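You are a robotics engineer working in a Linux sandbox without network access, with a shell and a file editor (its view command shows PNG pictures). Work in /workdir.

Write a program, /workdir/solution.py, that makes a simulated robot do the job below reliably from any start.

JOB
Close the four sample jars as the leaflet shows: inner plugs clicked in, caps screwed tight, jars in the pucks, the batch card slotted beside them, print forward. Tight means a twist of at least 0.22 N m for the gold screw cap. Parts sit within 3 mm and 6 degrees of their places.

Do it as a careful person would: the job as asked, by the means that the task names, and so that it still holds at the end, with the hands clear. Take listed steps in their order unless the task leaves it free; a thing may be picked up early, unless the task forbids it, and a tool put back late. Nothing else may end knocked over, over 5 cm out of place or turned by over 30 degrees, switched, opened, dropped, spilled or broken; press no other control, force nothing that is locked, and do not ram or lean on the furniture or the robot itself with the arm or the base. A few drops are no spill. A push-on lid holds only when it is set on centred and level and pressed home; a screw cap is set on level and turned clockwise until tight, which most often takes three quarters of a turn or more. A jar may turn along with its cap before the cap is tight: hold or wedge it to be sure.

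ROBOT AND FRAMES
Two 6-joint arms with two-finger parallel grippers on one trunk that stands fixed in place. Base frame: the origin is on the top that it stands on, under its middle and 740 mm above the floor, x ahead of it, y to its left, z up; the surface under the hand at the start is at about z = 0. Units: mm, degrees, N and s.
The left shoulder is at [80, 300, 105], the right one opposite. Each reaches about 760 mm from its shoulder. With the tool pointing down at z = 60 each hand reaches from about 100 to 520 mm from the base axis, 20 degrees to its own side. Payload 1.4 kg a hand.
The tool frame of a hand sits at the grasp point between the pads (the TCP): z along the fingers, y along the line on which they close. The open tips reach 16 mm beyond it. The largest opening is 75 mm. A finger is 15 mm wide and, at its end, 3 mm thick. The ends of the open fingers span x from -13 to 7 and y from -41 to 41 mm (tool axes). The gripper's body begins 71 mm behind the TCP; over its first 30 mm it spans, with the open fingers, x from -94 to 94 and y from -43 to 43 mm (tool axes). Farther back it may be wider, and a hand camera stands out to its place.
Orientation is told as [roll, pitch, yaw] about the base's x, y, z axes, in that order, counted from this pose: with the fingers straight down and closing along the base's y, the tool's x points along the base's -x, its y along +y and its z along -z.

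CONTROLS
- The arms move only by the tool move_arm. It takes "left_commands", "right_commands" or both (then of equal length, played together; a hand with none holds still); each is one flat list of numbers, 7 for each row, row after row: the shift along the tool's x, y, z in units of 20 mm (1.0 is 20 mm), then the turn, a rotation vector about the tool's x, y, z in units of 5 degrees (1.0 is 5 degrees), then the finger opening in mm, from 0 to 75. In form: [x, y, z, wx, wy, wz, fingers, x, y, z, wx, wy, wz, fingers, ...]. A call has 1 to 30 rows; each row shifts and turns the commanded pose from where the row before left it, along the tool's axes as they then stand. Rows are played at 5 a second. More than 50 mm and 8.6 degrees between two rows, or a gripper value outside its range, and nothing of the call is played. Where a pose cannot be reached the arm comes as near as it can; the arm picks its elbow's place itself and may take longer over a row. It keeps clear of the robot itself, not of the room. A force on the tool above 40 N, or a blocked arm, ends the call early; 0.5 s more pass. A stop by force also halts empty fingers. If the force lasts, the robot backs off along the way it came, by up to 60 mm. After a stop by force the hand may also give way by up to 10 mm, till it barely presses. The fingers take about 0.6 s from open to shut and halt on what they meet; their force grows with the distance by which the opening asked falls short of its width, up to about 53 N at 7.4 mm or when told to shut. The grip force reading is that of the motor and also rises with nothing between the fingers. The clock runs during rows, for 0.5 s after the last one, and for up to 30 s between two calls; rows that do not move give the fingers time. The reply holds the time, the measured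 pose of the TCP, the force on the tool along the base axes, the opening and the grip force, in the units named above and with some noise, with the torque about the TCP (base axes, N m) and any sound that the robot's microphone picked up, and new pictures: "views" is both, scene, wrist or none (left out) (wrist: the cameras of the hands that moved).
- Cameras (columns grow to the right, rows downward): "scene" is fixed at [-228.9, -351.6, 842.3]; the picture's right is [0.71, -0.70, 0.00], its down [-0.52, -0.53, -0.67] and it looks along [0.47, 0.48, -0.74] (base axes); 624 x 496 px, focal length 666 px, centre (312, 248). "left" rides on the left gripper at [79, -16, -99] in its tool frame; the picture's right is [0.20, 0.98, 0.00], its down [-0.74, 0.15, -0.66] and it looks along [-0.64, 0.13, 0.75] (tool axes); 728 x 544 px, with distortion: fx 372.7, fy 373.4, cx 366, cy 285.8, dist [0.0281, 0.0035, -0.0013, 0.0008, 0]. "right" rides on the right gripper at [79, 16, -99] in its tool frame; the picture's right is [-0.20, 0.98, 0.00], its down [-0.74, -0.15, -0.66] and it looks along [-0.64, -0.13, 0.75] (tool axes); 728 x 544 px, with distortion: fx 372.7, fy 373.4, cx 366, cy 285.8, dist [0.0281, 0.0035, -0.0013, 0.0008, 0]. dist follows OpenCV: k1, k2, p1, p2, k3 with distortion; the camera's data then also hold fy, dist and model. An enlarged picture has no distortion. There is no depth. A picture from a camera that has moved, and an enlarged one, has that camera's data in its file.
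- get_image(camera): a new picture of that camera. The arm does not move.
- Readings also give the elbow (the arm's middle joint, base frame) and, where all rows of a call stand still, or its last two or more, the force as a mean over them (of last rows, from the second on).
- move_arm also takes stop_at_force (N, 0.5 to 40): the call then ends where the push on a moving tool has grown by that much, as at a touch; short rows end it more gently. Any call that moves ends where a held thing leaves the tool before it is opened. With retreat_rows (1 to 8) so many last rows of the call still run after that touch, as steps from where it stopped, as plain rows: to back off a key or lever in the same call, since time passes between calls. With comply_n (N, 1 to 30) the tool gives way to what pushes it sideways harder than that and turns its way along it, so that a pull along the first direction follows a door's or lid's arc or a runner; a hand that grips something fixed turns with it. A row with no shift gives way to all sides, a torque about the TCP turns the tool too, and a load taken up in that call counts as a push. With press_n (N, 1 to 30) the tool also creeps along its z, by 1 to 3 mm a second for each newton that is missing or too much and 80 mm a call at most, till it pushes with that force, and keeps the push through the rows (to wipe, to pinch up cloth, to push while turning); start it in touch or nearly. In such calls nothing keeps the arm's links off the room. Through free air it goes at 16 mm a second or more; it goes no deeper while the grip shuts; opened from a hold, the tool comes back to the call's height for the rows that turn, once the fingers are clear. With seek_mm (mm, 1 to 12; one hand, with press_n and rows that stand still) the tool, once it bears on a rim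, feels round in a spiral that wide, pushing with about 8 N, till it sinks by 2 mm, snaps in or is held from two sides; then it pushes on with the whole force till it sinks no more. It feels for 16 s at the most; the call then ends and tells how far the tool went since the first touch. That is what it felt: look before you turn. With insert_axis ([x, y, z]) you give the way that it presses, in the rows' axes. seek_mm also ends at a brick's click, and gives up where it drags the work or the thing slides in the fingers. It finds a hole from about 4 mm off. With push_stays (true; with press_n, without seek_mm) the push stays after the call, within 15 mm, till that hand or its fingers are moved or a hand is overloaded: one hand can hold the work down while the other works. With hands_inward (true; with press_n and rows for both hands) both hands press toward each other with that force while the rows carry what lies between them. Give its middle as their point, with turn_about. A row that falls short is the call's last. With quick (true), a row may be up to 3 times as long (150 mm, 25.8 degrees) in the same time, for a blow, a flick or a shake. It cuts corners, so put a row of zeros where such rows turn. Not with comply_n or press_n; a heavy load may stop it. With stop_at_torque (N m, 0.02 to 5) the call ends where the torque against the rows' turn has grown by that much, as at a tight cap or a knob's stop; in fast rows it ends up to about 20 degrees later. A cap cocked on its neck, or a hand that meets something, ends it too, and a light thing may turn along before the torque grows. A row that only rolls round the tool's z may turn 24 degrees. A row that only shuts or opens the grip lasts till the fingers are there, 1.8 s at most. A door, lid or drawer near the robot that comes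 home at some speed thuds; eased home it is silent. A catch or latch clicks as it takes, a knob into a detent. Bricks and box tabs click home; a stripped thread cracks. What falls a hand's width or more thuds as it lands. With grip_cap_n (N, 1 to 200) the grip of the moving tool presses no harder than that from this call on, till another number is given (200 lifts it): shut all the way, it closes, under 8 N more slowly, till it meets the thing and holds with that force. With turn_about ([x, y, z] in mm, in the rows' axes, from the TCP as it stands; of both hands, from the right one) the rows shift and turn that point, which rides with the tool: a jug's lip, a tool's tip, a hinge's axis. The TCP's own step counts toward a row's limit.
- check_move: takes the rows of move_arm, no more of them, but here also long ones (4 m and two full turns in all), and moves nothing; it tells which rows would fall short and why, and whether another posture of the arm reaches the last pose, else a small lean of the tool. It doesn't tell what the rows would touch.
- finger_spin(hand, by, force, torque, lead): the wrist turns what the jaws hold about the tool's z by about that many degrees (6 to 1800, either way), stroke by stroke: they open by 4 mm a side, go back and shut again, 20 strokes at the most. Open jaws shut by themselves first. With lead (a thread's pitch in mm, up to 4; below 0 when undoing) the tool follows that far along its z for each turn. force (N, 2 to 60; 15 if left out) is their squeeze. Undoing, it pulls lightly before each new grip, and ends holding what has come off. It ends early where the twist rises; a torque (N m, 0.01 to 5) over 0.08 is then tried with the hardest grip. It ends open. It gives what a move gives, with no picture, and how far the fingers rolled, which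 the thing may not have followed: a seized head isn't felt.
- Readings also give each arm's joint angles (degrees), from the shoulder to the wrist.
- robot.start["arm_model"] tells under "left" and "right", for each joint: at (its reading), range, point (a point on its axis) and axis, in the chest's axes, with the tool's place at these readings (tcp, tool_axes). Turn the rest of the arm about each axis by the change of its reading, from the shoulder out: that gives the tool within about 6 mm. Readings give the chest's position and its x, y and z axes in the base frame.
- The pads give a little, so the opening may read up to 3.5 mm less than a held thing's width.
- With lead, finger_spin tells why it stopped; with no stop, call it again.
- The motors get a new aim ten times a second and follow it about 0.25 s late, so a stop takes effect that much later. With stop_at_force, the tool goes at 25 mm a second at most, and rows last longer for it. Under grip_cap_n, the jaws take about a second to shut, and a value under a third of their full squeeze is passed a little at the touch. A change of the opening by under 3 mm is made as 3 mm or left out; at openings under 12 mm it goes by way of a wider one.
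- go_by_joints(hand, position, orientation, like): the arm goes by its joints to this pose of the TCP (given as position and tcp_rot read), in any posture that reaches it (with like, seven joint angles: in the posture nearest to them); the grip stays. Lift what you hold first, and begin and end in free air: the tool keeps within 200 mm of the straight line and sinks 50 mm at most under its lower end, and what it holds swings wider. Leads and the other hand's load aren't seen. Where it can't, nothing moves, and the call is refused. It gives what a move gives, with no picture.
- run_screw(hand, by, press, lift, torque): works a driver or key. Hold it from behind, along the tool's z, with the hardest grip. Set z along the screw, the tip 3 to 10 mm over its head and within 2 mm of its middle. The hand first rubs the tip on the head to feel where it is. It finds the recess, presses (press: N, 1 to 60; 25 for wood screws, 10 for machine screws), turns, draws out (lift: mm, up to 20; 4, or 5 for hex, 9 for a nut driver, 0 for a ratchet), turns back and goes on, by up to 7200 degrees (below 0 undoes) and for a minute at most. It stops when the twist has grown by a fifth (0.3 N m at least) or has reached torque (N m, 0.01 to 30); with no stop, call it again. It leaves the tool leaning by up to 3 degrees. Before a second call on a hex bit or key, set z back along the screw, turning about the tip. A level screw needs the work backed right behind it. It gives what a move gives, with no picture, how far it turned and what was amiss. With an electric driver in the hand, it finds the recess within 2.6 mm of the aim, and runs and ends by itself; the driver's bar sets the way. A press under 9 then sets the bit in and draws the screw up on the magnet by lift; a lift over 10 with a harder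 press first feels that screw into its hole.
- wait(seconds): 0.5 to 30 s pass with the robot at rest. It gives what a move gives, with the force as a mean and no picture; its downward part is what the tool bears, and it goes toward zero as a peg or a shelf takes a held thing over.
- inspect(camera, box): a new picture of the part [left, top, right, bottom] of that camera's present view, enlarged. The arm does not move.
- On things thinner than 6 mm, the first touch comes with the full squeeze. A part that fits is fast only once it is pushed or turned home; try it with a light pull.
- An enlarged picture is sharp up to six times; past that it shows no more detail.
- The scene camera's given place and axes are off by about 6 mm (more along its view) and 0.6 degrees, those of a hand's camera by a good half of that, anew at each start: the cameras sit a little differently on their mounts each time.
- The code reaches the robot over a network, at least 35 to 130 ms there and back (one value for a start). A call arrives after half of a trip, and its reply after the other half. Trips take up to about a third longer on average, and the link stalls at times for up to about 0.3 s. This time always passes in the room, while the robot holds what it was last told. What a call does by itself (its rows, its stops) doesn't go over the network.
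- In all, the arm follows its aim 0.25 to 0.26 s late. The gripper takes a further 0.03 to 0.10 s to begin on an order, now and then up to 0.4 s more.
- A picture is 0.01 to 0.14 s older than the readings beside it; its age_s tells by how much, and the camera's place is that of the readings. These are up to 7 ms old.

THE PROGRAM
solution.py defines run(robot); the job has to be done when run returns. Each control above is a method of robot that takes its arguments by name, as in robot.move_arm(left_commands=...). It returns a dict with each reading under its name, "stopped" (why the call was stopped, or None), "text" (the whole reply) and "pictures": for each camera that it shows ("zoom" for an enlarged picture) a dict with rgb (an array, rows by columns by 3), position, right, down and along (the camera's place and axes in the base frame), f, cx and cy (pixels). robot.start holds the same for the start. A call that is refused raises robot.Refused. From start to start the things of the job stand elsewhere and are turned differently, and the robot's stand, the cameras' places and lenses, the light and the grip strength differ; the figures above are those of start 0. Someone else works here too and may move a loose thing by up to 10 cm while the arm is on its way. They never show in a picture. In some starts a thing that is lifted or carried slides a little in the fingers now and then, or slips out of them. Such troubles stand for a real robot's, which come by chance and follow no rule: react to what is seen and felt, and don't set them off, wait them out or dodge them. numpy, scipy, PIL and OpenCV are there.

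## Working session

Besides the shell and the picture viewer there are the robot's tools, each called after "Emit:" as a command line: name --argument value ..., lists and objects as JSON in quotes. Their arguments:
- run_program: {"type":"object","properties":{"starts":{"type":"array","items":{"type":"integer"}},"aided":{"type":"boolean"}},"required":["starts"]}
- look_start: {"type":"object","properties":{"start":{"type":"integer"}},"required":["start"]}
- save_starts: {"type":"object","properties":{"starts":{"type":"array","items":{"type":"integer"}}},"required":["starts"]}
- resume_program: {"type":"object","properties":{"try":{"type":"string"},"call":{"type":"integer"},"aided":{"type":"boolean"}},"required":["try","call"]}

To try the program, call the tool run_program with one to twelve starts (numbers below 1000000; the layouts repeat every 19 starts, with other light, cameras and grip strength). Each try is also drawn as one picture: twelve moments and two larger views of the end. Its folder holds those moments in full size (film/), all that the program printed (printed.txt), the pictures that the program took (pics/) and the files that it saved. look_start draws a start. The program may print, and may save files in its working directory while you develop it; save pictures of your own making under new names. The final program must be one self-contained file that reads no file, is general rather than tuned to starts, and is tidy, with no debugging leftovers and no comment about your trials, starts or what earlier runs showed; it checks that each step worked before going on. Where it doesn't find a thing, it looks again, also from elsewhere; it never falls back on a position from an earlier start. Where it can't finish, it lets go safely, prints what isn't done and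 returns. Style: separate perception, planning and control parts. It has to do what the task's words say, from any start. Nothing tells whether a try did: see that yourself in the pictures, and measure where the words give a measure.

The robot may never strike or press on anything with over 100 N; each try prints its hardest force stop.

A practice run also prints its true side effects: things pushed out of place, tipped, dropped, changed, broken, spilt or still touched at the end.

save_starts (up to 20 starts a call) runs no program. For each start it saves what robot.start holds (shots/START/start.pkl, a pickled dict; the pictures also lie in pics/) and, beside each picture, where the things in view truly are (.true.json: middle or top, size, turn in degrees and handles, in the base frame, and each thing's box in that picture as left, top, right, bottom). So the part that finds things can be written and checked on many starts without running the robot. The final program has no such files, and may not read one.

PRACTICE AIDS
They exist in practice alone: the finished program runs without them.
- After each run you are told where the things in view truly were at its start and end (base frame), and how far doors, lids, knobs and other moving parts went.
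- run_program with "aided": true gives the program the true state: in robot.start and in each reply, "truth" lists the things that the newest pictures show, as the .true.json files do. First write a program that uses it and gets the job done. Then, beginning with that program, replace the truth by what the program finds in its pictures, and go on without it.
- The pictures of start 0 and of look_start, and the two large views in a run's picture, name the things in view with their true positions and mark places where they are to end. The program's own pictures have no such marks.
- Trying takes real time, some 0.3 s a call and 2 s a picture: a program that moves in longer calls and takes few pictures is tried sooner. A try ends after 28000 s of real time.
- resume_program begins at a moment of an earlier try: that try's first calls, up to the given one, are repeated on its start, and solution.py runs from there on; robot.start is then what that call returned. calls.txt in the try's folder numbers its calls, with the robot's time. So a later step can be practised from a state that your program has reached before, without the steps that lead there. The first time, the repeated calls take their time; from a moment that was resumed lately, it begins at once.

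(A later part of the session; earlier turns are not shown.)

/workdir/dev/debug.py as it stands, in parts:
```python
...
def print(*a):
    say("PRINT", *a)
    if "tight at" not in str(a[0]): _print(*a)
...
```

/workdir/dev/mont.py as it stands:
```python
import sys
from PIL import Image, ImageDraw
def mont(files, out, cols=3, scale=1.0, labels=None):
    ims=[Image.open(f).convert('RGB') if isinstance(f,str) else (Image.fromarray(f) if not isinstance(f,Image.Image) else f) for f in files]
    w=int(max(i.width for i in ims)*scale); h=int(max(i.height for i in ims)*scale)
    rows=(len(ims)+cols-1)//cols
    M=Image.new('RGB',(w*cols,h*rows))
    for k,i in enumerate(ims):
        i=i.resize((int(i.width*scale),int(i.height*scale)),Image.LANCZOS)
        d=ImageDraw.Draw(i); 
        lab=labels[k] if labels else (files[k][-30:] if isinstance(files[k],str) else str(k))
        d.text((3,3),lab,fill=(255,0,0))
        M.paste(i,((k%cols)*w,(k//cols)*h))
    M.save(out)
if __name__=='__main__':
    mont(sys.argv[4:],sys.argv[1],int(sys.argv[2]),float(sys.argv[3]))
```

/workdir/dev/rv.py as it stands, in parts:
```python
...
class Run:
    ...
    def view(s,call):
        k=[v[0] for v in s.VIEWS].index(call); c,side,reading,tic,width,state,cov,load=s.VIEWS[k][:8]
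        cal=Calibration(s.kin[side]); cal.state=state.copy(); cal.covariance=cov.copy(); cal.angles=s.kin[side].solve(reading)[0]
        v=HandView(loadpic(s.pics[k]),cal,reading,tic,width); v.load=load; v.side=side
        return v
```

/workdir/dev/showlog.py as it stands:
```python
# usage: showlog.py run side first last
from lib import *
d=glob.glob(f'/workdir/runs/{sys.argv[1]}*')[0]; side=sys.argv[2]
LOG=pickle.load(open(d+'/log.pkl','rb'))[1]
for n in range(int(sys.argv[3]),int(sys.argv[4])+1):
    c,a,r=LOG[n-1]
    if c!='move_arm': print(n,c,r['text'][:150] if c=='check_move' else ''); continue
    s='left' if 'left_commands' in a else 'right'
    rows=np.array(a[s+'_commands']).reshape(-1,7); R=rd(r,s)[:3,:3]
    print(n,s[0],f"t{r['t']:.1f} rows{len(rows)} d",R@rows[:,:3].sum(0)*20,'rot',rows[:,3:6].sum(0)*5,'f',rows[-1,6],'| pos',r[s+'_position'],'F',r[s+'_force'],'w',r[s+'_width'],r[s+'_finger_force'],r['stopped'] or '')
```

Emit:
run_program --starts '[39,43,46,48,49,50,51,52,54,56,59,66]' --aided true

```text
start 39: the program ran to its end; ended at 969 s after 657 calls; force stops 0; side effects: none; picture: runs/039_start39/film.png
truly, at the start (base frame, mm): sample jar middle [251.0, 345.0, 21.0], turned 159.0 degrees; sample jar middle [338.0, 294.0, 21.0], turned -155.0 degrees; sample jar middle [239.0, 227.0, 21.0], turned 94.0 degrees; sample jar middle [326.0, 185.0, 21.0], turned -49.0 degrees; batch card middle [495.0, -6.0, 47.0], turned -113.0 degrees; white inner plug middle [205.0, 538.0, 24.0], turned -67.0 degrees; gold screw cap middle [137.0, 192.0, 11.0], turned -159.0 degrees; white inner plug middle [231.0, 478.0, 24.0], turned -67.0 degrees; gold screw cap middle [135.0, -6.0, 11.0], turned 26.0 degrees; white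 inner plug middle [266.0, 564.0, 24.0], turned -67.0 degrees; gold screw cap middle [237.0, 78.0, 11.0], turned -146.0 degrees; gold screw cap middle [352.0, 27.0, 11.0], turned -136.0 degrees; leaflet middle [662.0, 338.0, 133.0], turned -96.0 degrees; plug board middle [248.0, 521.0, 10.0], turned -67.0 degrees; card stand middle [495.0, -6.0, 14.0], turned -113.0 degrees
truly, at the end (base frame, mm): sample jar middle [419.0, 298.0, 51.0], turned -87.0 degrees; sample jar middle [419.0, 466.0, 51.0], turned 109.0 degrees; sample jar middle [419.0, 214.0, 51.0], turned -98.0 degrees; sample jar middle [419.0, 381.0, 51.0], turned -113.0 degrees; batch card middle [420.0, 129.0, 47.0], turned -90.0 degrees; gold screw cap middle [419.0, 214.0, 68.0], turned 160.0 degrees; gold screw cap middle [419.0, 381.0, 68.0], turned 73.0 degrees; gold screw cap middle [419.0, 466.0, 68.0], turned -102.0 degrees; gold screw cap middle [419.0, 298.0, 68.0], turned -160.0 degrees; plug board middle [248.0, 521.0, 10.0], turned -67.0 degrees

start 43: the program ran to its end; ended at 894 s after 624 calls; force stops 0; side effects: none; picture: runs/039_start43/film.png
truly, at the start (base frame, mm): sample jar middle [201.0, 360.0, 21.0], turned -113.0 degrees; sample jar middle [342.0, 305.0, 21.0], turned 46.0 degrees; sample jar middle [224.0, 206.0, 21.0], turned -101.0 degrees; sample jar middle [301.0, 146.0, 21.0], turned 1.0 degrees; batch card middle [500.0, -28.0, 47.0], turned -115.0 degrees; white inner plug middle [224.0, 517.0, 24.0], turned -82.0 degrees; gold screw cap middle [216.0, 55.0, 11.0], turned 166.0 degrees; white inner plug middle [234.0, 452.0, 24.0], turned -82.0 degrees; gold screw cap middle [222.0, -83.0, 11.0], turned -132.0 degrees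; white inner plug middle [290.0, 526.0, 24.0], turned -82.0 degrees; gold screw cap middle [330.0, 38.0, 11.0], turned -89.0 degrees; white inner plug middle [299.0, 461.0, 24.0], turned -82.0 degrees; gold screw cap middle [314.0, -104.0, 11.0], turned 172.0 degrees; plug board middle [262.0, 489.0, 10.0], turned -82.0 degrees; card stand middle [500.0, -28.0, 14.0], turned -115.0 degrees
truly, at the end (base frame, mm): sample jar middle [421.0, 164.0, 51.0], turned 20.0 degrees; sample jar middle [421.0, 249.0, 51.0], turned -156.0 degrees; sample jar middle [420.0, 333.0, 51.0], turned 121.0 degrees; sample jar middle [420.0, 417.0, 51.0], turned -67.0 degrees; batch card middle [420.0, 78.0, 47.0], turned -90.0 degrees; gold screw cap middle [420.0, 417.0, 68.0], turned -147.0 degrees; gold screw cap middle [421.0, 249.0, 68.0], turned -116.0 degrees; gold screw cap middle [420.0, 333.0, 68.0], turned -98.0 degrees; gold screw cap middle [421.0, 164.0, 68.0], turned -179.0 degrees; plug board middle [262.0, 489.0, 10.0], turned -82.0 degrees
the jar of puck 2: the left arm lost the jar
the jar of puck 3: a jar was no longer where it had been seen

start 46: the program ran to its end; ended at 1048 s after 687 calls; force stops 0; side effects: none; picture: runs/039_start46/film.png
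truly, at the start (base frame, mm): sample jar middle [121.0, 81.0, 21.0], turned -60.0 degrees; sample jar middle [240.0, 110.0, 21.0], turned -93.0 degrees; sample jar middle [112.0, -8.0, 21.0], turned -103.0 degrees; sample jar middle [226.0, -71.0, 21.0], turned 3.0 degrees; batch card middle [384.0, -273.0, 47.0], turned -69.0 degrees; white inner plug middle [200.0, 343.0, 24.0], turned -103.0 degrees; gold screw cap middle [75.0, -136.0, 11.0], turned -92.0 degrees; white inner plug middle [185.0, 279.0, 24.0], turned -103.0 degrees; gold screw cap middle [151.0, -327.0, 11.0], turned 88.0 degrees; white inner plug middle [264.0, 329.0, 24.0], turned -103.0 degrees; gold screw cap middle [228.0, -165.0, 11.0], turned -88.0 degrees; white inner plug middle [250.0, 264.0, 24.0], turned -103.0 degrees; gold screw cap middle [237.0, -312.0, 11.0], turned 169.0 degrees; card stand middle [384.0, -273.0, 14.0], turned -69.0 degrees; plug board middle [225.0, 304.0, 10.0], turned -103.0 degrees; leaflet middle [570.0, 114.0, 133.0], turned -82.0 degrees
truly, at the end (base frame, mm): sample jar middle [371.0, 132.0, 51.0], turned 150.0 degrees; sample jar middle [371.0, 216.0, 51.0], turned 106.0 degrees; sample jar middle [370.0, -35.0, 51.0], turned 28.0 degrees; sample jar middle [370.0, 48.0, 51.0], turned -140.0 degrees; batch card middle [370.0, -121.0, 47.0], turned -90.0 degrees; gold screw cap middle [370.0, 48.0, 68.0], turned -139.0 degrees; white inner plug middle [370.0, -35.0, 70.0], turned -87.0 degrees; gold screw cap middle [371.0, 216.0, 68.0], turned -62.0 degrees; gold screw cap middle [371.0, 132.0, 68.0], turned -130.0 degrees; plug board middle [225.0, 304.0, 10.0], turned -103.0 degrees; card stand middle [384.0, -273.0, 14.0], turned -69.0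 degrees
the jar of puck 1: a jar was no longer where it had been seen

start 48: the program ran to its end; ended at 908 s after 625 calls; force stops 0; side effects: none; picture: runs/039_start48/film.png
truly, at the start (base frame, mm): sample jar middle [191.0, 123.0, 21.0], turned 95.0 degrees; sample jar middle [273.0, 122.0, 21.0], turned 90.0 degrees; sample jar middle [152.0, 19.0, 21.0], turned 18.0 degrees; sample jar middle [328.0, 0.0, 21.0], turned 158.0 degrees; batch card middle [434.0, -208.0, 47.0], turned -64.0 degrees; white inner plug middle [259.0, 414.0, 24.0], turned -106.0 degrees; gold screw cap middle [187.0, -81.0, 11.0], turned -13.0 degrees; white inner plug middle [241.0, 351.0, 24.0], turned -106.0 degrees; gold screw cap middle [190.0, -241.0, 11.0], turned -179.0 degrees; white inner plug middle [322.0, 396.0, 24.0], turned -106.0 degrees; gold screw cap middle [288.0, -92.0, 11.0], turned -89.0 degrees; white inner plug middle [304.0, 333.0, 24.0], turned -106.0 degrees; gold screw cap middle [320.0, -239.0, 11.0], turned -46.0 degrees; card stand middle [434.0, -208.0, 14.0], turned -64.0 degrees; plug board middle [282.0, 374.0, 10.0], turned -106.0 degrees; leaflet middle [636.0, 56.0, 133.0], turned -83.0 degrees
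truly, at the end (base frame, mm): sample jar middle [421.0, 98.0, 51.0], turned -61.0 degrees; sample jar middle [420.0, 267.0, 51.0], turned -68.0 degrees; sample jar middle [421.0, 182.0, 51.0], turned -122.0 degrees; sample jar middle [420.0, 14.0, 51.0], turned -27.0 degrees; batch card middle [420.0, -71.0, 47.0], turned -90.0 degrees; gold screw cap middle [420.0, 267.0, 68.0], turned 26.0 degrees; gold screw cap middle [420.0, 14.0, 68.0], turned -152.0 degrees; gold screw cap middle [421.0, 182.0, 68.0], turned -74.0 degrees; gold screw cap middle [421.0, 98.0, 68.0], turned -41.0 degrees; plug board middle [282.0, 374.0, 10.0], turned -106.0 degrees; card stand middle [433.0, -209.0, 14.0], turned -64.0 degrees

start 49: the program ran to its end; ended at 955 s after 650 calls; force stops 0; side effects: none; picture: runs/039_start49/film.png
truly, at the start (base frame, mm): sample jar middle [216.0, 39.0, 21.0], turned -74.0 degrees; sample jar middle [326.0, 70.0, 21.0], turned 159.0 degrees; sample jar middle [209.0, -69.0, 21.0], turned -154.0 degrees; sample jar middle [307.0, -28.0, 21.0], turned 45.0 degrees; batch card middle [453.0, -309.0, 47.0], turned -126.0 degrees; white inner plug middle [268.0, 308.0, 24.0], turned -92.0 degrees; gold screw cap middle [251.0, -208.0, 11.0], turned 78.0 degrees; white inner plug middle [266.0, 242.0, 24.0], turned -92.0 degrees; gold screw cap middle [249.0, -378.0, 11.0], turned -13.0 degrees; white inner plug middle [334.0, 306.0, 24.0], turned -92.0 degrees; gold screw cap middle [313.0, -110.0, 11.0], turned -93.0 degrees; white inner plug middle [332.0, 240.0, 24.0], turned -92.0 degrees; gold screw cap middle [348.0, -290.0, 11.0], turned 20.0 degrees; card stand middle [453.0, -309.0, 14.0], turned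 -126.0 degrees; plug board middle [300.0, 274.0, 10.0], turned -92.0 degrees; leaflet middle [668.0, -60.0, 133.0], turned -88.0 degrees
truly, at the end (base frame, mm): sample jar middle [421.0, 82.0, 51.0], turned -22.0 degrees; sample jar middle [420.0, -1.0, 51.0], turned 73.0 degrees; sample jar middle [420.0, -85.0, 51.0], turned -15.0 degrees; batch card middle [421.0, -172.0, 47.0], turned -90.0 degrees; gold screw cap middle [420.0, -1.0, 68.0], turned 81.0 degrees; gold screw cap middle [420.0, -85.0, 68.0], turned 40.0 degrees; white inner plug middle [420.0, -85.0, 70.0], turned 140.0 degrees; gold screw cap middle [421.0, 82.0, 68.0], turned 37.0 degrees; plug board middle [300.0, 274.0, 10.0], turned -92.0 degrees; card stand middle [452.0, -309.0, 14.0], turned -126.0 degrees

start 50: the program ran to its end; ended at 960 s after 661 calls; force stops 0; side effects: none; picture: runs/039_start50/film.png
truly, at the start (base frame, mm): sample jar middle [305.0, 202.0, 21.0], turned -97.0 degrees; sample jar middle [325.0, 110.0, 21.0], turned -38.0 degrees; sample jar middle [170.0, 30.0, 21.0], turned 72.0 degrees; sample jar middle [285.0, 5.0, 21.0], turned 19.0 degrees; batch card middle [537.0, -208.0, 47.0], turned -75.0 degrees; white inner plug middle [193.0, 363.0, 24.0], turned -74.0 degrees; gold screw cap middle [119.0, -160.0, 11.0], turned -34.0 degrees; white inner plug middle [210.0, 300.0, 24.0], turned -74.0 degrees; gold screw cap middle [234.0, -152.0, 11.0], turned -103.0 degrees; white inner plug middle [256.0, 381.0, 24.0], turned -74.0 degrees; gold screw cap middle [328.0, -131.0, 11.0], turned -89.0 degrees; white inner plug middle [274.0, 317.0, 24.0], turned -74.0 degrees; gold screw cap middle [339.0, -244.0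, 11.0], turned 64.0 degrees; card stand middle [537.0, -208.0, 14.0], turned -75.0 degrees; plug board middle [233.0, 340.0, 10.0], turned -74.0 degrees; leaflet middle [642.0, 168.0, 133.0], turned -97.0 degrees
truly, at the end (base frame, mm): sample jar middle [420.0, 267.0, 51.0], turned 90.0 degrees; sample jar middle [421.0, 98.0, 51.0], turned 166.0 degrees; sample jar middle [421.0, 182.0, 51.0], turned -56.0 degrees; sample jar middle [420.0, 15.0, 51.0], turned -129.0 degrees; batch card middle [420.0, -71.0, 47.0], turned -90.0 degrees; gold screw cap middle [420.0, 15.0, 68.0], turned -63.0 degrees; gold screw cap middle [420.0, 267.0, 68.0], turned -67.0 degrees; gold screw cap middle [421.0, 182.0, 68.0], turned -77.0 degrees; gold screw cap middle [421.0, 98.0, 68.0], turned 72.0 degrees; plug board middle [233.0, 340.0, 10.0], turned -74.0 degrees
the plug of puck 1: the plug is not to be seen at its place

start 51: the program ran to its end; ended at 977 s after 663 calls; force stops 0; side effects: none; picture: runs/039_start51/film.png
truly, at the start (base frame, mm): sample jar middle [295.0, 91.0, 21.0], turned -120.0 degrees; sample jar middle [303.0, 207.0, 21.0], turned -102.0 degrees; sample jar middle [119.0, 110.0, 21.0], turned 134.0 degrees; sample jar middle [296.0, -7.0, 21.0], turned 9.0 degrees; batch card middle [450.0, -233.0, 47.0], turned -112.0 degrees; white inner plug middle [276.0, 398.0, 24.0], turned -107.0 degrees; gold screw cap middle [182.0, -62.0, 11.0], turned 31.0 degrees; white inner plug middle [257.0, 335.0, 24.0], turned -107.0 degrees; gold screw cap middle [126.0, -173.0, 11.0], turned -26.0 degrees; white inner plug middle [339.0, 379.0, 24.0], turned -107.0 degrees; gold screw cap middle [276.0, -86.0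, 11.0], turned -88.0 degrees; white inner plug middle [320.0, 316.0, 24.0], turned -107.0 degrees; gold screw cap middle [222.0, -180.0, 11.0], turned -98.0 degrees; card stand middle [450.0, -233.0, 14.0], turned -112.0 degrees; plug board middle [298.0, 357.0, 10.0], turned -107.0 degrees; leaflet middle [649.0, 95.0, 133.0], turned -89.0 degrees
truly, at the end (base frame, mm): sample jar middle [420.0, 183.0, 51.0], turned 69.0 degrees; sample jar middle [420.0, 266.0, 51.0], turned 74.0 degrees; sample jar middle [420.0, 99.0, 51.0], turned -56.0 degrees; sample jar middle [419.0, 14.0, 51.0], turned 177.0 degrees; batch card middle [421.0, -71.0, 47.0], turned -90.0 degrees; gold screw cap middle [420.0, 266.0, 68.0], turned 64.0 degrees; gold screw cap middle [419.0, 14.0, 68.0], turned -35.0 degrees; gold screw cap middle [420.0, 183.0, 68.0], turned -88.0 degrees; gold screw cap middle [420.0, 99.0, 68.0], turned -113.0 degrees; plug board middle [298.0, 357.0, 10.0], turned -107.0 degrees; card stand middle [450.0, -233.0, 14.0], turned -112.0 degrees
the jar of puck 4: a jar was no longer where it had been seen
the jar of puck 4: a jar was no longer where it had been seen
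the cap of puck 3: a cap was no longer where it had been seen

start 52: the program ran to its end; ended at 2109 s after 1286 calls; force stops 0; side effects: none; picture: runs/039_start52/film.png
truly, at the start (base frame, mm): sample jar middle [234.0, 332.0, 21.0], turned 86.0 degrees; sample jar middle [292.0, 241.0, 21.0], turned 4.0 degrees; sample jar middle [178.0, 173.0, 21.0], turned -93.0 degrees; sample jar middle [316.0, 138.0, 21.0], turned -163.0 degrees; batch card middle [514.0, -51.0, 47.0], turned -92.0 degrees; white inner plug middle [268.0, 521.0, 24.0], turned -112.0 degrees; gold screw cap middle [222.0, 88.0, 11.0], turned -110.0 degrees; white inner plug middle [244.0, 460.0, 24.0], turned -112.0 degrees; gold screw cap middle [116.0, 77.0, 11.0], turned -99.0 degrees; white inner plug middle [329.0, 496.0, 24.0], turned -112.0 degrees; gold screw cap middle [352.0, -3.0, 11.0], turned 85.0 degrees; white inner plug middle [305.0, 435.0, 24.0], turned -112.0 degrees; gold screw cap middle [216.0, -100.0, 11.0], turned 150.0 degrees; plug board middle [286.0, 478.0, 10.0], turned -112.0 degrees; card stand middle [514.0, -51.0, 14.0], turned -92.0 degrees
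truly, at the end (base frame, mm): sample jar middle [419.0, 249.0, 51.0], turned -153.0 degrees; sample jar middle [419.0, 416.0, 51.0], turned -82.0 degrees; sample jar middle [421.0, 164.0, 51.0], turned -128.0 degrees; sample jar middle [420.0, 333.0, 51.0], turned 25.0 degrees; batch card middle [420.0, 78.0, 47.0], turned -90.0 degrees; gold screw cap middle [419.0, 416.0, 68.0], turned -67.0 degrees; white inner plug middle [291.0, 481.0, 12.0], turned 38.0 degrees; gold screw cap middle [420.0, 333.0, 68.0], turned -76.0 degrees; gold screw cap middle [419.0, 249.0, 68.0], turned 82.0 degrees; gold screw cap middle [216.0, -100.0, 11.0], turned 150.0 degrees; plug board middle [286.0, 478.0, 10.0], turned -112.0 degrees
the plug of puck 1: the left arm lost the plug
the plug of puck 4: no loose plug is to be seen
the plug of puck 4: no loose plug is to be seen
the plug of puck 4: no loose plug is to be seen
the plug of puck 4: no loose plug is to be seen
the plug of puck 4: no loose plug is to be seen
the plug of puck 4: no loose plug is to be seen
Not done: the plug of puck 4 (no loose plug is to be seen)

start 54: the program ran to its end; ended at 1093 s after 679 calls; force stops 0; side effects: none; picture: runs/039_start54/film.png
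truly, at the start (base frame, mm): sample jar middle [217.0, 106.0, 21.0], turned -93.0 degrees; sample jar middle [300.0, 65.0, 21.0], turned -68.0 degrees; sample jar middle [204.0, -22.0, 21.0], turned -29.0 degrees; sample jar middle [321.0, -49.0, 21.0], turned -145.0 degrees; batch card middle [537.0, -290.0, 47.0], turned -97.0 degrees; white inner plug middle [193.0, 264.0, 24.0], turned -90.0 degrees; white inner plug middle [192.0, 198.0, 24.0], turned -90.0 degrees; gold screw cap middle [175.0, -313.0, 11.0], turned 60.0 degrees; white inner plug middle [259.0, 264.0, 24.0], turned -90.0 degrees; gold screw cap middle [310.0, -199.0, 11.0], turned 162.0 degrees; white inner plug middle [258.0, 198.0, 24.0], turned -90.0 degrees; gold screw cap middle [435.0, -311.0, 11.0], turned 99.0 degrees; card stand middle [537.0, -290.0, 14.0], turned -97.0 degrees; plug board middle [225.0, 231.0, 10.0], turned -90.0 degrees; leaflet middle [596.0, 0.0, 133.0], turned -90.0 degrees; red tote middle [700.0, 520.0, 45.0], turned -86.0 degrees
truly, at the end (base frame, mm): sample jar middle [421.0, 167.0, 51.0], turned 120.0 degrees; sample jar middle [420.0, 83.0, 51.0], turned 126.0 degrees; sample jar middle [420.0, -2.0, 51.0], turned -168.0 degrees; sample jar middle [420.0, -85.0, 51.0], turned 86.0 degrees; batch card middle [420.0, -171.0, 47.0], turned -90.0 degrees; white inner plug middle [420.0, -85.0, 70.0], turned 64.0 degrees; gold screw cap middle [420.0, -2.0, 68.0], turned -55.0 degrees; white inner plug middle [420.0, -2.0, 70.0], turned 90.0 degrees; gold screw cap middle [420.0, -85.0, 68.0], turned 27.0 degrees; gold screw cap middle [421.0, 167.0, 68.0], turned 177.0 degrees; gold screw cap middle [420.0, 83.0, 68.0], turned 119.0 degrees;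 plug board middle [225.0, 231.0, 10.0], turned -90.0 degrees; card stand middle [537.0, -290.0, 14.0], turned -97.0 degrees

start 56: the program ran to its end; ended at 957 s after 672 calls; force stops 0; side effects: none; picture: runs/039_start56/film.png
truly, at the start (base frame, mm): sample jar middle [138.0, 125.0, 21.0], turned -34.0 degrees; sample jar middle [303.0, 139.0, 21.0], turned 59.0 degrees; sample jar middle [175.0, 34.0, 21.0], turned 61.0 degrees; sample jar middle [310.0, -22.0, 21.0], turned -11.0 degrees; batch card middle [541.0, -206.0, 47.0], turned -96.0 degrees; white inner plug middle [236.0, 336.0, 24.0], turned -81.0 degrees; gold screw cap middle [221.0, -106.0, 11.0], turned -45.0 degrees; white inner plug middle [246.0, 271.0, 24.0], turned -81.0 degrees; gold screw cap middle [231.0, -200.0, 11.0], turned 147.0 degrees; white inner plug middle [301.0, 347.0, 24.0], turned -81.0 degrees; gold screw cap middle [452.0, -190.0, 11.0], turned 20.0 degrees; white inner plug middle [312.0, 282.0, 24.0], turned -81.0 degrees; gold screw cap middle [386.0, -310.0, 11.0], turned -167.0 degrees; plug board middle [274.0, 309.0, 10.0], turned -81.0 degrees; card stand middle [541.0, -206.0, 14.0], turned -96.0 degrees; leaflet middle [652.0, 132.0, 133.0], turned -110.0 degrees
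truly, at the end (base frame, mm): sample jar middle [419.0, 98.0, 51.0], turned -130.0 degrees; sample jar middle [419.0, 183.0, 51.0], turned -117.0 degrees; sample jar middle [420.0, 266.0, 51.0], turned -65.0 degrees; sample jar middle [419.0, 15.0, 51.0], turned -120.0 degrees; batch card middle [420.0, -72.0, 47.0], turned -90.0 degrees; gold screw cap middle [420.0, 266.0, 68.0], turned -8.0 degrees; gold screw cap middle [419.0, 183.0, 68.0], turned 144.0 degrees; gold screw cap middle [419.0, 15.0, 68.0], turned 18.0 degrees; gold screw cap middle [419.0, 98.0, 68.0], turned -147.0 degrees; plug board middle [274.0, 309.0, 10.0], turned -81.0 degrees
the jar of puck 4: a jar was no longer where it had been seen
the jar of puck 4: a jar was no longer where it had been seen

start 59: the program ran to its end; ended at 1047 s after 662 calls; force stops 0; side effects: none; picture: runs/039_start59/film.png
truly, at the start (base frame, mm): sample jar middle [216.0, 106.0, 21.0], turned -51.0 degrees; sample jar middle [311.0, 50.0, 21.0], turned 144.0 degrees; sample jar middle [167.0, -12.0, 21.0], turned 117.0 degrees; sample jar middle [277.0, -41.0, 21.0], turned 13.0 degrees; batch card middle [516.0, -274.0, 47.0], turned -67.0 degrees; white inner plug middle [197.0, 266.0, 24.0], turned -90.0 degrees; gold screw cap middle [132.0, -141.0, 11.0], turned 79.0 degrees; white inner plug middle [197.0, 200.0, 24.0], turned -90.0 degrees; gold screw cap middle [165.0, -323.0, 11.0], turned -157.0 degrees; white inner plug middle [263.0, 266.0, 24.0], turned -90.0 degrees; gold screw cap middle [315.0, -196.0, 11.0], turned -86.0 degrees; white inner plug middle [263.0, 200.0, 24.0], turned -90.0 degrees; gold screw cap middle [214.0, -207.0, 11.0], turned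 -88.0 degrees; card stand middle [516.0, -274.0, 14.0], turned -67.0 degrees; plug board middle [230.0, 233.0, 10.0], turned -90.0 degrees; leaflet middle [632.0, 48.0, 133.0], turned -81.0 degrees
truly, at the end (base frame, mm): sample jar middle [420.0, 165.0, 51.0], turned 161.0 degrees; sample jar middle [419.0, -86.0, 51.0], turned 2.0 degrees; sample jar middle [420.0, 82.0, 51.0], turned -11.0 degrees; sample jar middle [419.0, -2.0, 51.0], turned -115.0 degrees; batch card middle [420.0, -172.0, 47.0], turned -90.0 degrees; white inner plug middle [419.0, -86.0, 70.0], turned 67.0 degrees; gold screw cap middle [420.0, 82.0, 68.0], turned 74.0 degrees; white inner plug middle [419.0, -2.0, 70.0], turned 43.0 degrees; gold screw cap middle [419.0, -86.0, 68.0], turned -93.0 degrees; gold screw cap middle [420.0, 165.0, 68.0], turned -69.0 degrees; gold screw cap middle [419.0, -2.0, 68.0], turned -81.0 degrees; plug board middle [230.0, 233.0, 10.0], turned -90.0 degrees; card stand middle [516.0, -274.0, 14.0], turned -67.0 degrees
the batch card: a card was no longer where it had been seen

start 66: the program ran to its end; ended at 892 s after 616 calls; force stops 0; side effects: none; picture: runs/039_start66/film.png
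truly, at the start (base frame, mm): sample jar middle [220.0, 300.0, 21.0], turned -97.0 degrees; sample jar middle [327.0, 321.0, 21.0], turned 91.0 degrees; sample jar middle [125.0, 178.0, 21.0], turned 175.0 degrees; sample jar middle [231.0, 213.0, 21.0], turned 2.0 degrees; white inner plug middle [263.0, 553.0, 24.0], turned -101.0 degrees; gold screw cap middle [174.0, 66.0, 11.0], turned -86.0 degrees; white inner plug middle [251.0, 489.0, 24.0], turned -101.0 degrees; gold screw cap middle [95.0, 42.0, 11.0], turned 0.0 degrees; white inner plug middle [328.0, 541.0, 24.0], turned -101.0 degrees; gold screw cap middle [301.0, 87.0, 11.0], turned -153.0 degrees; white inner plug middle [315.0, 476.0, 24.0], turned -101.0 degrees; gold screw cap middle [214.0, -87.0, 11.0], turned 60.0 degrees; leaflet middle [647.0, 343.0, 133.0], turned -74.0 degrees; plug board middle [289.0, 515.0, 10.0], turned -101.0 degrees; card stand middle [454.0, -53.0, 14.0], turned -55.0 degrees
truly, at the end (base frame, mm): sample jar middle [420.0, 248.0, 51.0], turned 34.0 degrees; sample jar middle [420.0, 417.0, 51.0], turned -14.0 degrees; sample jar middle [420.0, 165.0, 51.0], turned 9.0 degrees; sample jar middle [420.0, 333.0, 51.0], turned -80.0 degrees; batch card middle [420.0, 78.0, 47.0], turned -90.0 degrees; gold screw cap middle [420.0, 333.0, 68.0], turned -73.0 degrees; gold screw cap middle [420.0, 165.0, 68.0], turned 139.0 degrees; gold screw cap middle [420.0, 417.0, 68.0], turned -123.0 degrees; gold screw cap middle [420.0, 248.0, 68.0], turned 78.0 degrees; plug board middle [289.0, 515.0, 10.0], turned -101.0 degrees
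```

```bash
cd /workdir && for s in 46 49; do echo "--- $s"; grep -E "seated cap|tight at|seated card" runs/039_start$s/dev.txt | cut -c1-200; done; echo; sed -n '/== the plug of puck 1/,/== the plug of puck 2/p' runs/039_start52/dev.txt | cut -c1-250; ls runs/039_start52/pics | wc -l
```

```text
--- 46
[512 #332]   seated cap 0.88/120 r0.58/42 [-0.6  0.9  2.5  0.5  0.  -0. ] T[369, 217]z[60.0, 81.0]t0y-64
[583 #381]   seated cap 0.64/87 R0.67/110 [-0.1  0.7 -0.1  0.   0.3  0. ] T[371, 216]z[58.0, 79.0]t0y-62
[583 #381] PRINT cap 1 is tight at 0.36 N m
[637 #413]   seated cap 0.81/110 R0.69/153 [-0.2  0.8  2.6 -0.   0.2 -0. ] T[370, 133]z[60.0, 81.0]t0y-131
[710 #462]   seated cap 0.73/99 R0.70/133 [ 1.  -0.1  0.1 -0.7 -0.3 -0. ] T[371, 132]z[58.0, 79.0]t0y-130
[710 #462] PRINT cap 2 is tight at 0.38 N m
[774 #501]   seated cap 0.85/115 R0.81/120 [-0.6  0.1  2.4  0.2  0.1 -0. ] T[369, 48]z[60.0, 81.0]t0y-138
[849 #552]   seated cap 0.85/116 r0.59/143 [0.8 1.6 0.3 0.  0.1 0.2] T[370, 48]z[58.0, 79.0]t0y-139
[849 #552] PRINT cap 3 is tight at 0.41 N m
[894 #581]   seated cap 0.85/116 r0.50/52 [-1.4  0.9  2.9  0.9  0.3  0. ] T[371, -37]z[60.0, 81.0]t0y70
[998 #654]   seated cap 0.93/126 R0.87/182 [ 0.2  0.7  0.3  0.1 -0.1  0. ] T[370, -35]z[58.0, 79.0]t0y-46
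[998 #654] PRINT cap 4 is tight at 0.30 N m
[1042 #686]   seated card 0.99/98 R0.82/199 [-0.2  0.6 -0.6 -0.2  0.7  0.1] T[370, -121]z[12.0, 82.0]t0y-90
--- 49
[476 #328]   seated cap 0.89/121 r0.65/44 [ 0.   0.8  2.2  0.1 -0.3  0. ] T[421, 167]z[60.0, 81.0]t0y-86
[546 #376]   seated cap 0.79/108 R0.79/129 [-1.   0.9  0.4 -0.3 -0.6  0. ] T[420, 167]z[58.0, 79.0]t0y-83
[546 #376] PRINT cap 1 is tight at 0.42 N m
[598 #408]   seated cap 0.87/118 R0.71/111 [-1.  -0.2  2.6  0.1 -0.6 -0. ] T[419, 82]z[60.0, 81.0]t0y35
[668 #455]   seated cap 0.78/106 R0.71/156 [ 0.4  0.3  0.2 -0.4 -0.6 -0. ] T[421, 82]z[58.0, 79.0]t0y37
[668 #455] PRINT cap 2 is tight at 0.32 N m
[721 #485]   seated cap 0.80/109 R0.66/121 [-1.3  0.2  2.7  0.1 -0.7 -0.1] T[419, -2]z[60.0, 81.0]t0y79
[794 #534]   seated cap 0.77/106 R0.78/188 [-0.7  1.   0.3 -0.3 -0.7  0. ] T[420, -1]z[58.0, 79.0]t0y81
[794 #534] PRINT cap 3 is tight at 0.40 N m
[841 #569]   seated cap 0.71/97 r0.63/56 [ 0.4  0.6  3.4  1.1 -0.1 -0.1] T[420, -85]z[61.0, 82.0]t0y39
[916 #623]   seated cap 0.74/101 R0.74/151 [-0.1  0.4  0.2  0.4 -0.4  0. ] T[420, -85]z[58.0, 79.0]t0y40
[916 #623] PRINT cap 4 is tight at 0.33 N m
[950 #649]   seated card 1.00/99 R0.74/190 [ 1.   0.6 -0.5  0.3  2.   0.2] T[421, -172]z[12.0, 82.0]t2y-90

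[234 #151] == the plug of puck 1 real 282
[234 #152] PLAN left plug [250.4 461.6  20. ] -> [426.7 414.1  66.5] merit 11.2 lean 12 grip [-3.5  0.  20.6] heading -15 
[240 #154]   confirm plug True 0.94/132 R0.93/96 [251.1 461.2  20. ] moved [ 0.7 -0.3  0. ] T[244, 460]z[20.0, 27.0]t0y-112
[242 #156]   confirm plug True 0.92/129 R0.83/53 [251.8 460.9  20. ] moved [ 0.8 -0.3  0. ] T[244, 460]z[20.0, 27.0]t0y-112
[246 #159]   grip w 43.2 9.2
[246 #159]   tips at 1.9
[250 #162]    * stopped in row 5 (left hand): the held thing left the tool; the commanded pose is now the measured one
[250 #162] PRINT the plug of puck 1: the left arm lost the plug
[250 #162]   RECOVER
[254 #167]  take_in R0.72/101 [0, 1, 0, 0]
[259 #170]  take_in r0.67/32 [0, 1, 0, 0]
[265 #173]  take_in R0.79/177 [0, 1, 0, 0]
[265 #173] things cap(115,82,0) cap(210,-97,0) cap(220,91,0) cap(348,-4,0) card(509,-55,12) plug(313,436,20) plug(276,522,20) plug(338,496,20)
[265 #174] PLAN left plug [312.6 435.5  20. ] -> [426.7 414.1  66.5] merit 10.1 lean 12 grip [-3.5  0.  20.6] heading 0 
[270 #176]   confirm plug True 0.97/136 R0.83/100 [313.4 434.6  20. ] moved [ 0.8 -0.9  0. ] T[306, 434]z[20.0, 27.0]t0y-112
[272 #178]   confirm plug True 0.92/129 R0.78/47 [313.9 434.4  20. ] moved [ 0.5 -0.1  0. ] T[306, 434]z[20.0, 27.0]t0y-112
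[276 #181]   grip w 43.5 13.6
[276 #181]   tips at 2.2
[280 #185]   held 0.89/110 [ 0.2  0.2  0.3  0.3 -0.6 -0. ] R0.76/81 w 43.5 at [426.5 414.7  91.5] t1 T[420, 417]z[88.0, 95.0]t0y-123
[282 #187]   held 0.87/107 [ 0.1  0.  -0.1 -0.1 -0.  -0. ] R0.66/73 w 43.5 at [426.5 413.9  80.5] t0 T[419, 416]z[77.0, 85.0]t0y-123
[284 #189]   down [ 0.7  0.4  2.   0.1 -0.1  0.2] [0.4, 0.3, 0.7]
[289 #193]   stand_over plug left lean 12 stroke 0.0 merit 14.0
[289 #194]   seated plug 0.94/130 R0.83/74 [ 0.4  1.1  0.6  0.1 -0.5  0. ] T[420, 417]z[67.0, 74.0]t0y-123
[303 #201]    * heard: snap
[303 #201]   snap at [-0.1, 0.7, 28.6] [-0.5, -0.1, 0.2]
[306 #202] == the plug of puck 2 real 342
640
```

View /workdir/runs/039_start52/film.png

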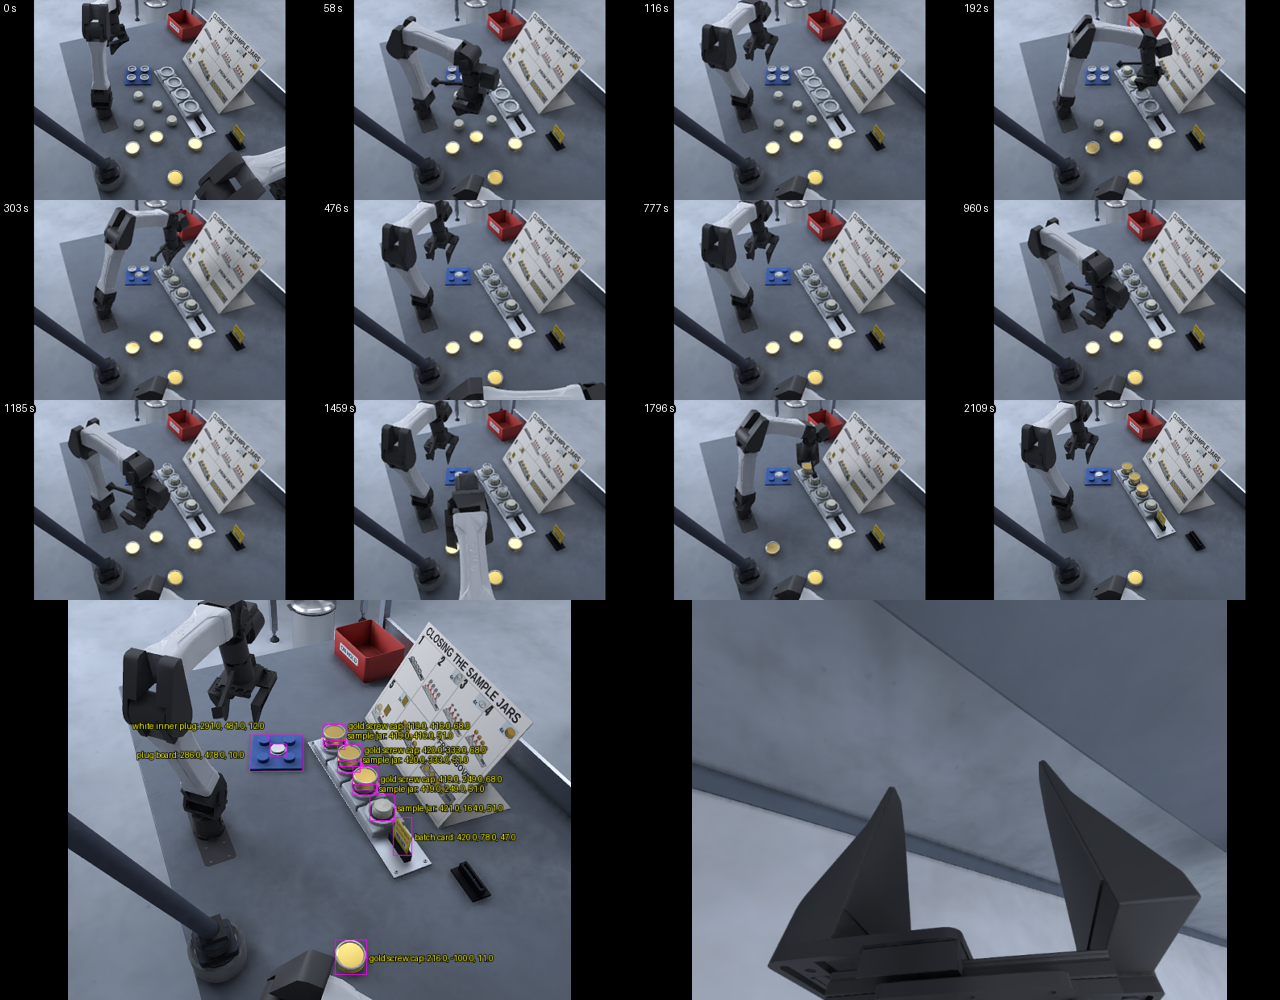

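```bash
cd /workdir && ls runs/039_start52/pics | sed -n 60,100p | tr '\n' ' '; cat dev/lib.py; cat dev/rv.py; cd dev; python3 showlog.py 039_start52 left 157 165
```

```text
1016_right.png 1019_right.json 1019_right.png 1023_left.json 1023_left.png 1027_left.json 1027_left.png 1030_left.json 1030_left.png 1033_left.json 1033_left.png 1036_left.json 1036_left.png 1039_left.json 1039_left.png 1042_left.json 1042_left.png 1045_left.json 1045_left.png 1048_left.json 1048_left.png 1051_left.json 1051_left.png 1055_right.json 1055_right.png 1058_right.json 1058_right.png 1061_right.json 1061_right.png 1064_right.json 1064_right.png 1067_right.json 1067_right.png 1070_right.json 1070_right.png 1073_right.json 1073_right.png 1076_right.json 1076_right.png 107_left.json 107_left.png import glob,pickle,json,sys,time
sys.path.insert(0,'/workdir/dev')
for _f in sorted(glob.glob('/workdir/src/*.py')): exec(compile(open(_f).read(),_f,'exec'))
from mont import mont
from PIL import Image
def loadpic(f):
    d=json.load(open(f[:-4]+'.json')); d['rgb']=np.array(Image.open(f).convert('RGB')); return d
def rd(L,h): return pose(L[h+'_position'],Rotation.from_euler('xyz',L[h+'_tcp_rot'],degrees=True).as_matrix()@FINGERS_DOWN)
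def dots(view,pix,k=1,im=None,col=(255,0,0),gain=1):
    if im is None: im=cv2.resize(np.clip(view.rgb*float(gain),0,255).astype(np.uint8),None,fx=k,fy=k,interpolation=cv2.INTER_CUBIC)
    for u,v in (np.reshape(pix,(-1,2))+.5)*k-.5:
        if abs(u)<5e3 and abs(v)<5e3: cv2.circle(im,(int(u*16),int(v*16)),12,col,-1,cv2.LINE_AA,4)
    return im
def rays(view,uv):
    K=np.array([[view.focal[0],0,view.centre[0]],[0,view.focal[1],view.centre[1]],[0,0,1]])
    n=cv2.undistortPoints(np.array(uv,float).reshape(-1,1,2),K,view.distortion)[:,0]
    return np.c_[n,np.ones(len(n))]
np.set_printoptions(precision=2,suppress=True,linewidth=170)
# replay helper: rebuild the views of a run
from lib import *
class Run:
    def __init__(s,run):
        s.dir=glob.glob(f'/workdir/runs/{run}*')[0]+'/'
        s.start,s.LOG,s.VIEWS=pickle.load(open(s.dir+'log.pkl','rb'))[:3]
        s.pics=[p for p in sorted(glob.glob(s.dir+'pics/*.png'),key=lambda p:int(p.split('/')[-1].split('_')[0])) if not p.split('/')[-1].startswith('000')]
        s.kin={h:Kinematics(s.start,h) for h in('left','right')}
    def view(s,call):
        k=[v[0] for v in s.VIEWS].index(call); c,side,reading,tic,width,state,cov,load=s.VIEWS[k][:8]
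        cal=Calibration(s.kin[side]); cal.state=state.copy(); cal.covariance=cov.copy(); cal.angles=s.kin[side].solve(reading)[0]
        v=HandView(loadpic(s.pics[k]),cal,reading,tic,width); v.load=load; v.side=side
        return v
157 l t243.5 rows1 d [-0.2  -0.55 -0.94] rot [-0.35  0.28  0.31] f 60.0 | pos [239.5, 460.9, 52.0] F [-0.1, 0.0, 0.4] w 59.5 0.1 
158 l t244.5 rows2 d [  0.02  -0.   -10.36] rot [ 0.    0.   -0.01] f 60.0 | pos [239.0, 461.1, 41.8] F [-0.2, 0.4, 0.9] w 59.5 0.0 
159 l t246.5 rows2 d [0. 0. 0.] rot [0. 0. 0.] f 0.0 | pos [238.4, 460.5, 40.3] F [-0.3, -0.6, -0.3] w 43.2 9.2 
160 l t247.5 rows2 d [ 0.09  0.04 10.35] rot [-0.   -0.01 -0.01] f 0.0 | pos [237.9, 460.4, 48.1] F [-0.4, 0.4, -2.1] w 43.2 8.8 
161 check_move every row is in reach
162 l t249.7 rows12 d [177.63 -44.04  58.65] rot [ 2.18 -0.83  7.43] f 0.0 | pos [312.5, 457.5, 95.3] F [1.8, 1.1, 0.7] w 25.5 0.0 stopped in row 5 (left hand): the held thing left the tool; the commanded pose is now the measured one
163 l t250.9 rows2 d [0. 0. 0.] rot [0. 0. 0.] f 37.5 | pos [312.3, 457.6, 95.3] F [-0.4, 0.0, -0.2] w 37.4 0.0 
164 l t252.3 rows4 d [-0.03  0.07 29.85] rot [-0.   0.1  0. ] f 37.5 | pos [311.8, 456.9, 124.0] F [0.0, -0.2, -0.6] w 37.4 0.1 
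165 check_move every row is in reach
```

```bash
cd /workdir/dev && cat mont.py; cat > t1.py <<'EOF'
from rv import *
R=Run('039_start52')
calls=[v[0] for v in R.VIEWS if 150<v[0]<175]; print(calls)
vs=[R.view(c) for c in calls]
mont([v.rgb for v in vs[1:5]],2,'/workdir/v/a.png') if 0 else Image.fromarray(np.vstack([np.hstack([v.rgb for v in vs[1:3]]),np.hstack([v.rgb for v in vs[3:5]])])).save('/workdir/v/a.png')
EOF
python3 t1.py; cd ..; grep -h "grip w 4[0-9]" runs/038_*/dev.txt runs/039_*/dev.txt | awk '{print $5, int($6+0.5)}' | awk '{c[$2]++} END {for (k in c) print k, c[k]}' | sort -n | tr '\n' ';'; grep -h "lost the" runs/0[23]*/dev.txt | cut -c1-100
```

```text
import sys
from PIL import Image, ImageDraw
def mont(files, out, cols=3, scale=1.0, labels=None):
    ims=[Image.open(f).convert('RGB') if isinstance(f,str) else (Image.fromarray(f) if not isinstance(f,Image.Image) else f) for f in files]
    w=int(max(i.width for i in ims)*scale); h=int(max(i.height for i in ims)*scale)
    rows=(len(ims)+cols-1)//cols
    M=Image.new('RGB',(w*cols,h*rows))
    for k,i in enumerate(ims):
        i=i.resize((int(i.width*scale),int(i.height*scale)),Image.LANCZOS)
        d=ImageDraw.Draw(i); 
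        lab=labels[k] if labels else (files[k][-30:] if isinstance(files[k],str) else str(k))
        d.text((3,3),lab,fill=(255,0,0))
        M.paste(i,((k%cols)*w,(k//cols)*h))
    M.save(out)
if __name__=='__main__':
    mont(sys.argv[4:],sys.argv[1],int(sys.argv[2]),float(sys.argv[3]))
[151, 154, 156, 167, 170, 173]
9 9;10 13;11 1;12 1;13 7;14 25;15 24;16 14;17 3;[416 #406] PRINT the plug of puck 2: the left arm lost the plug
[203 #103] PRINT the jar of puck 3: the right arm lost the jar
[222 #119] PRINT the jar of puck 3: the right arm lost the jar
[149 #72] PRINT the jar of puck 1: the left arm lost the jar
[114 #68] PRINT the jar of puck 2: the left arm lost the jar
[250 #162] PRINT the plug of puck 1: the left arm lost the plug
```

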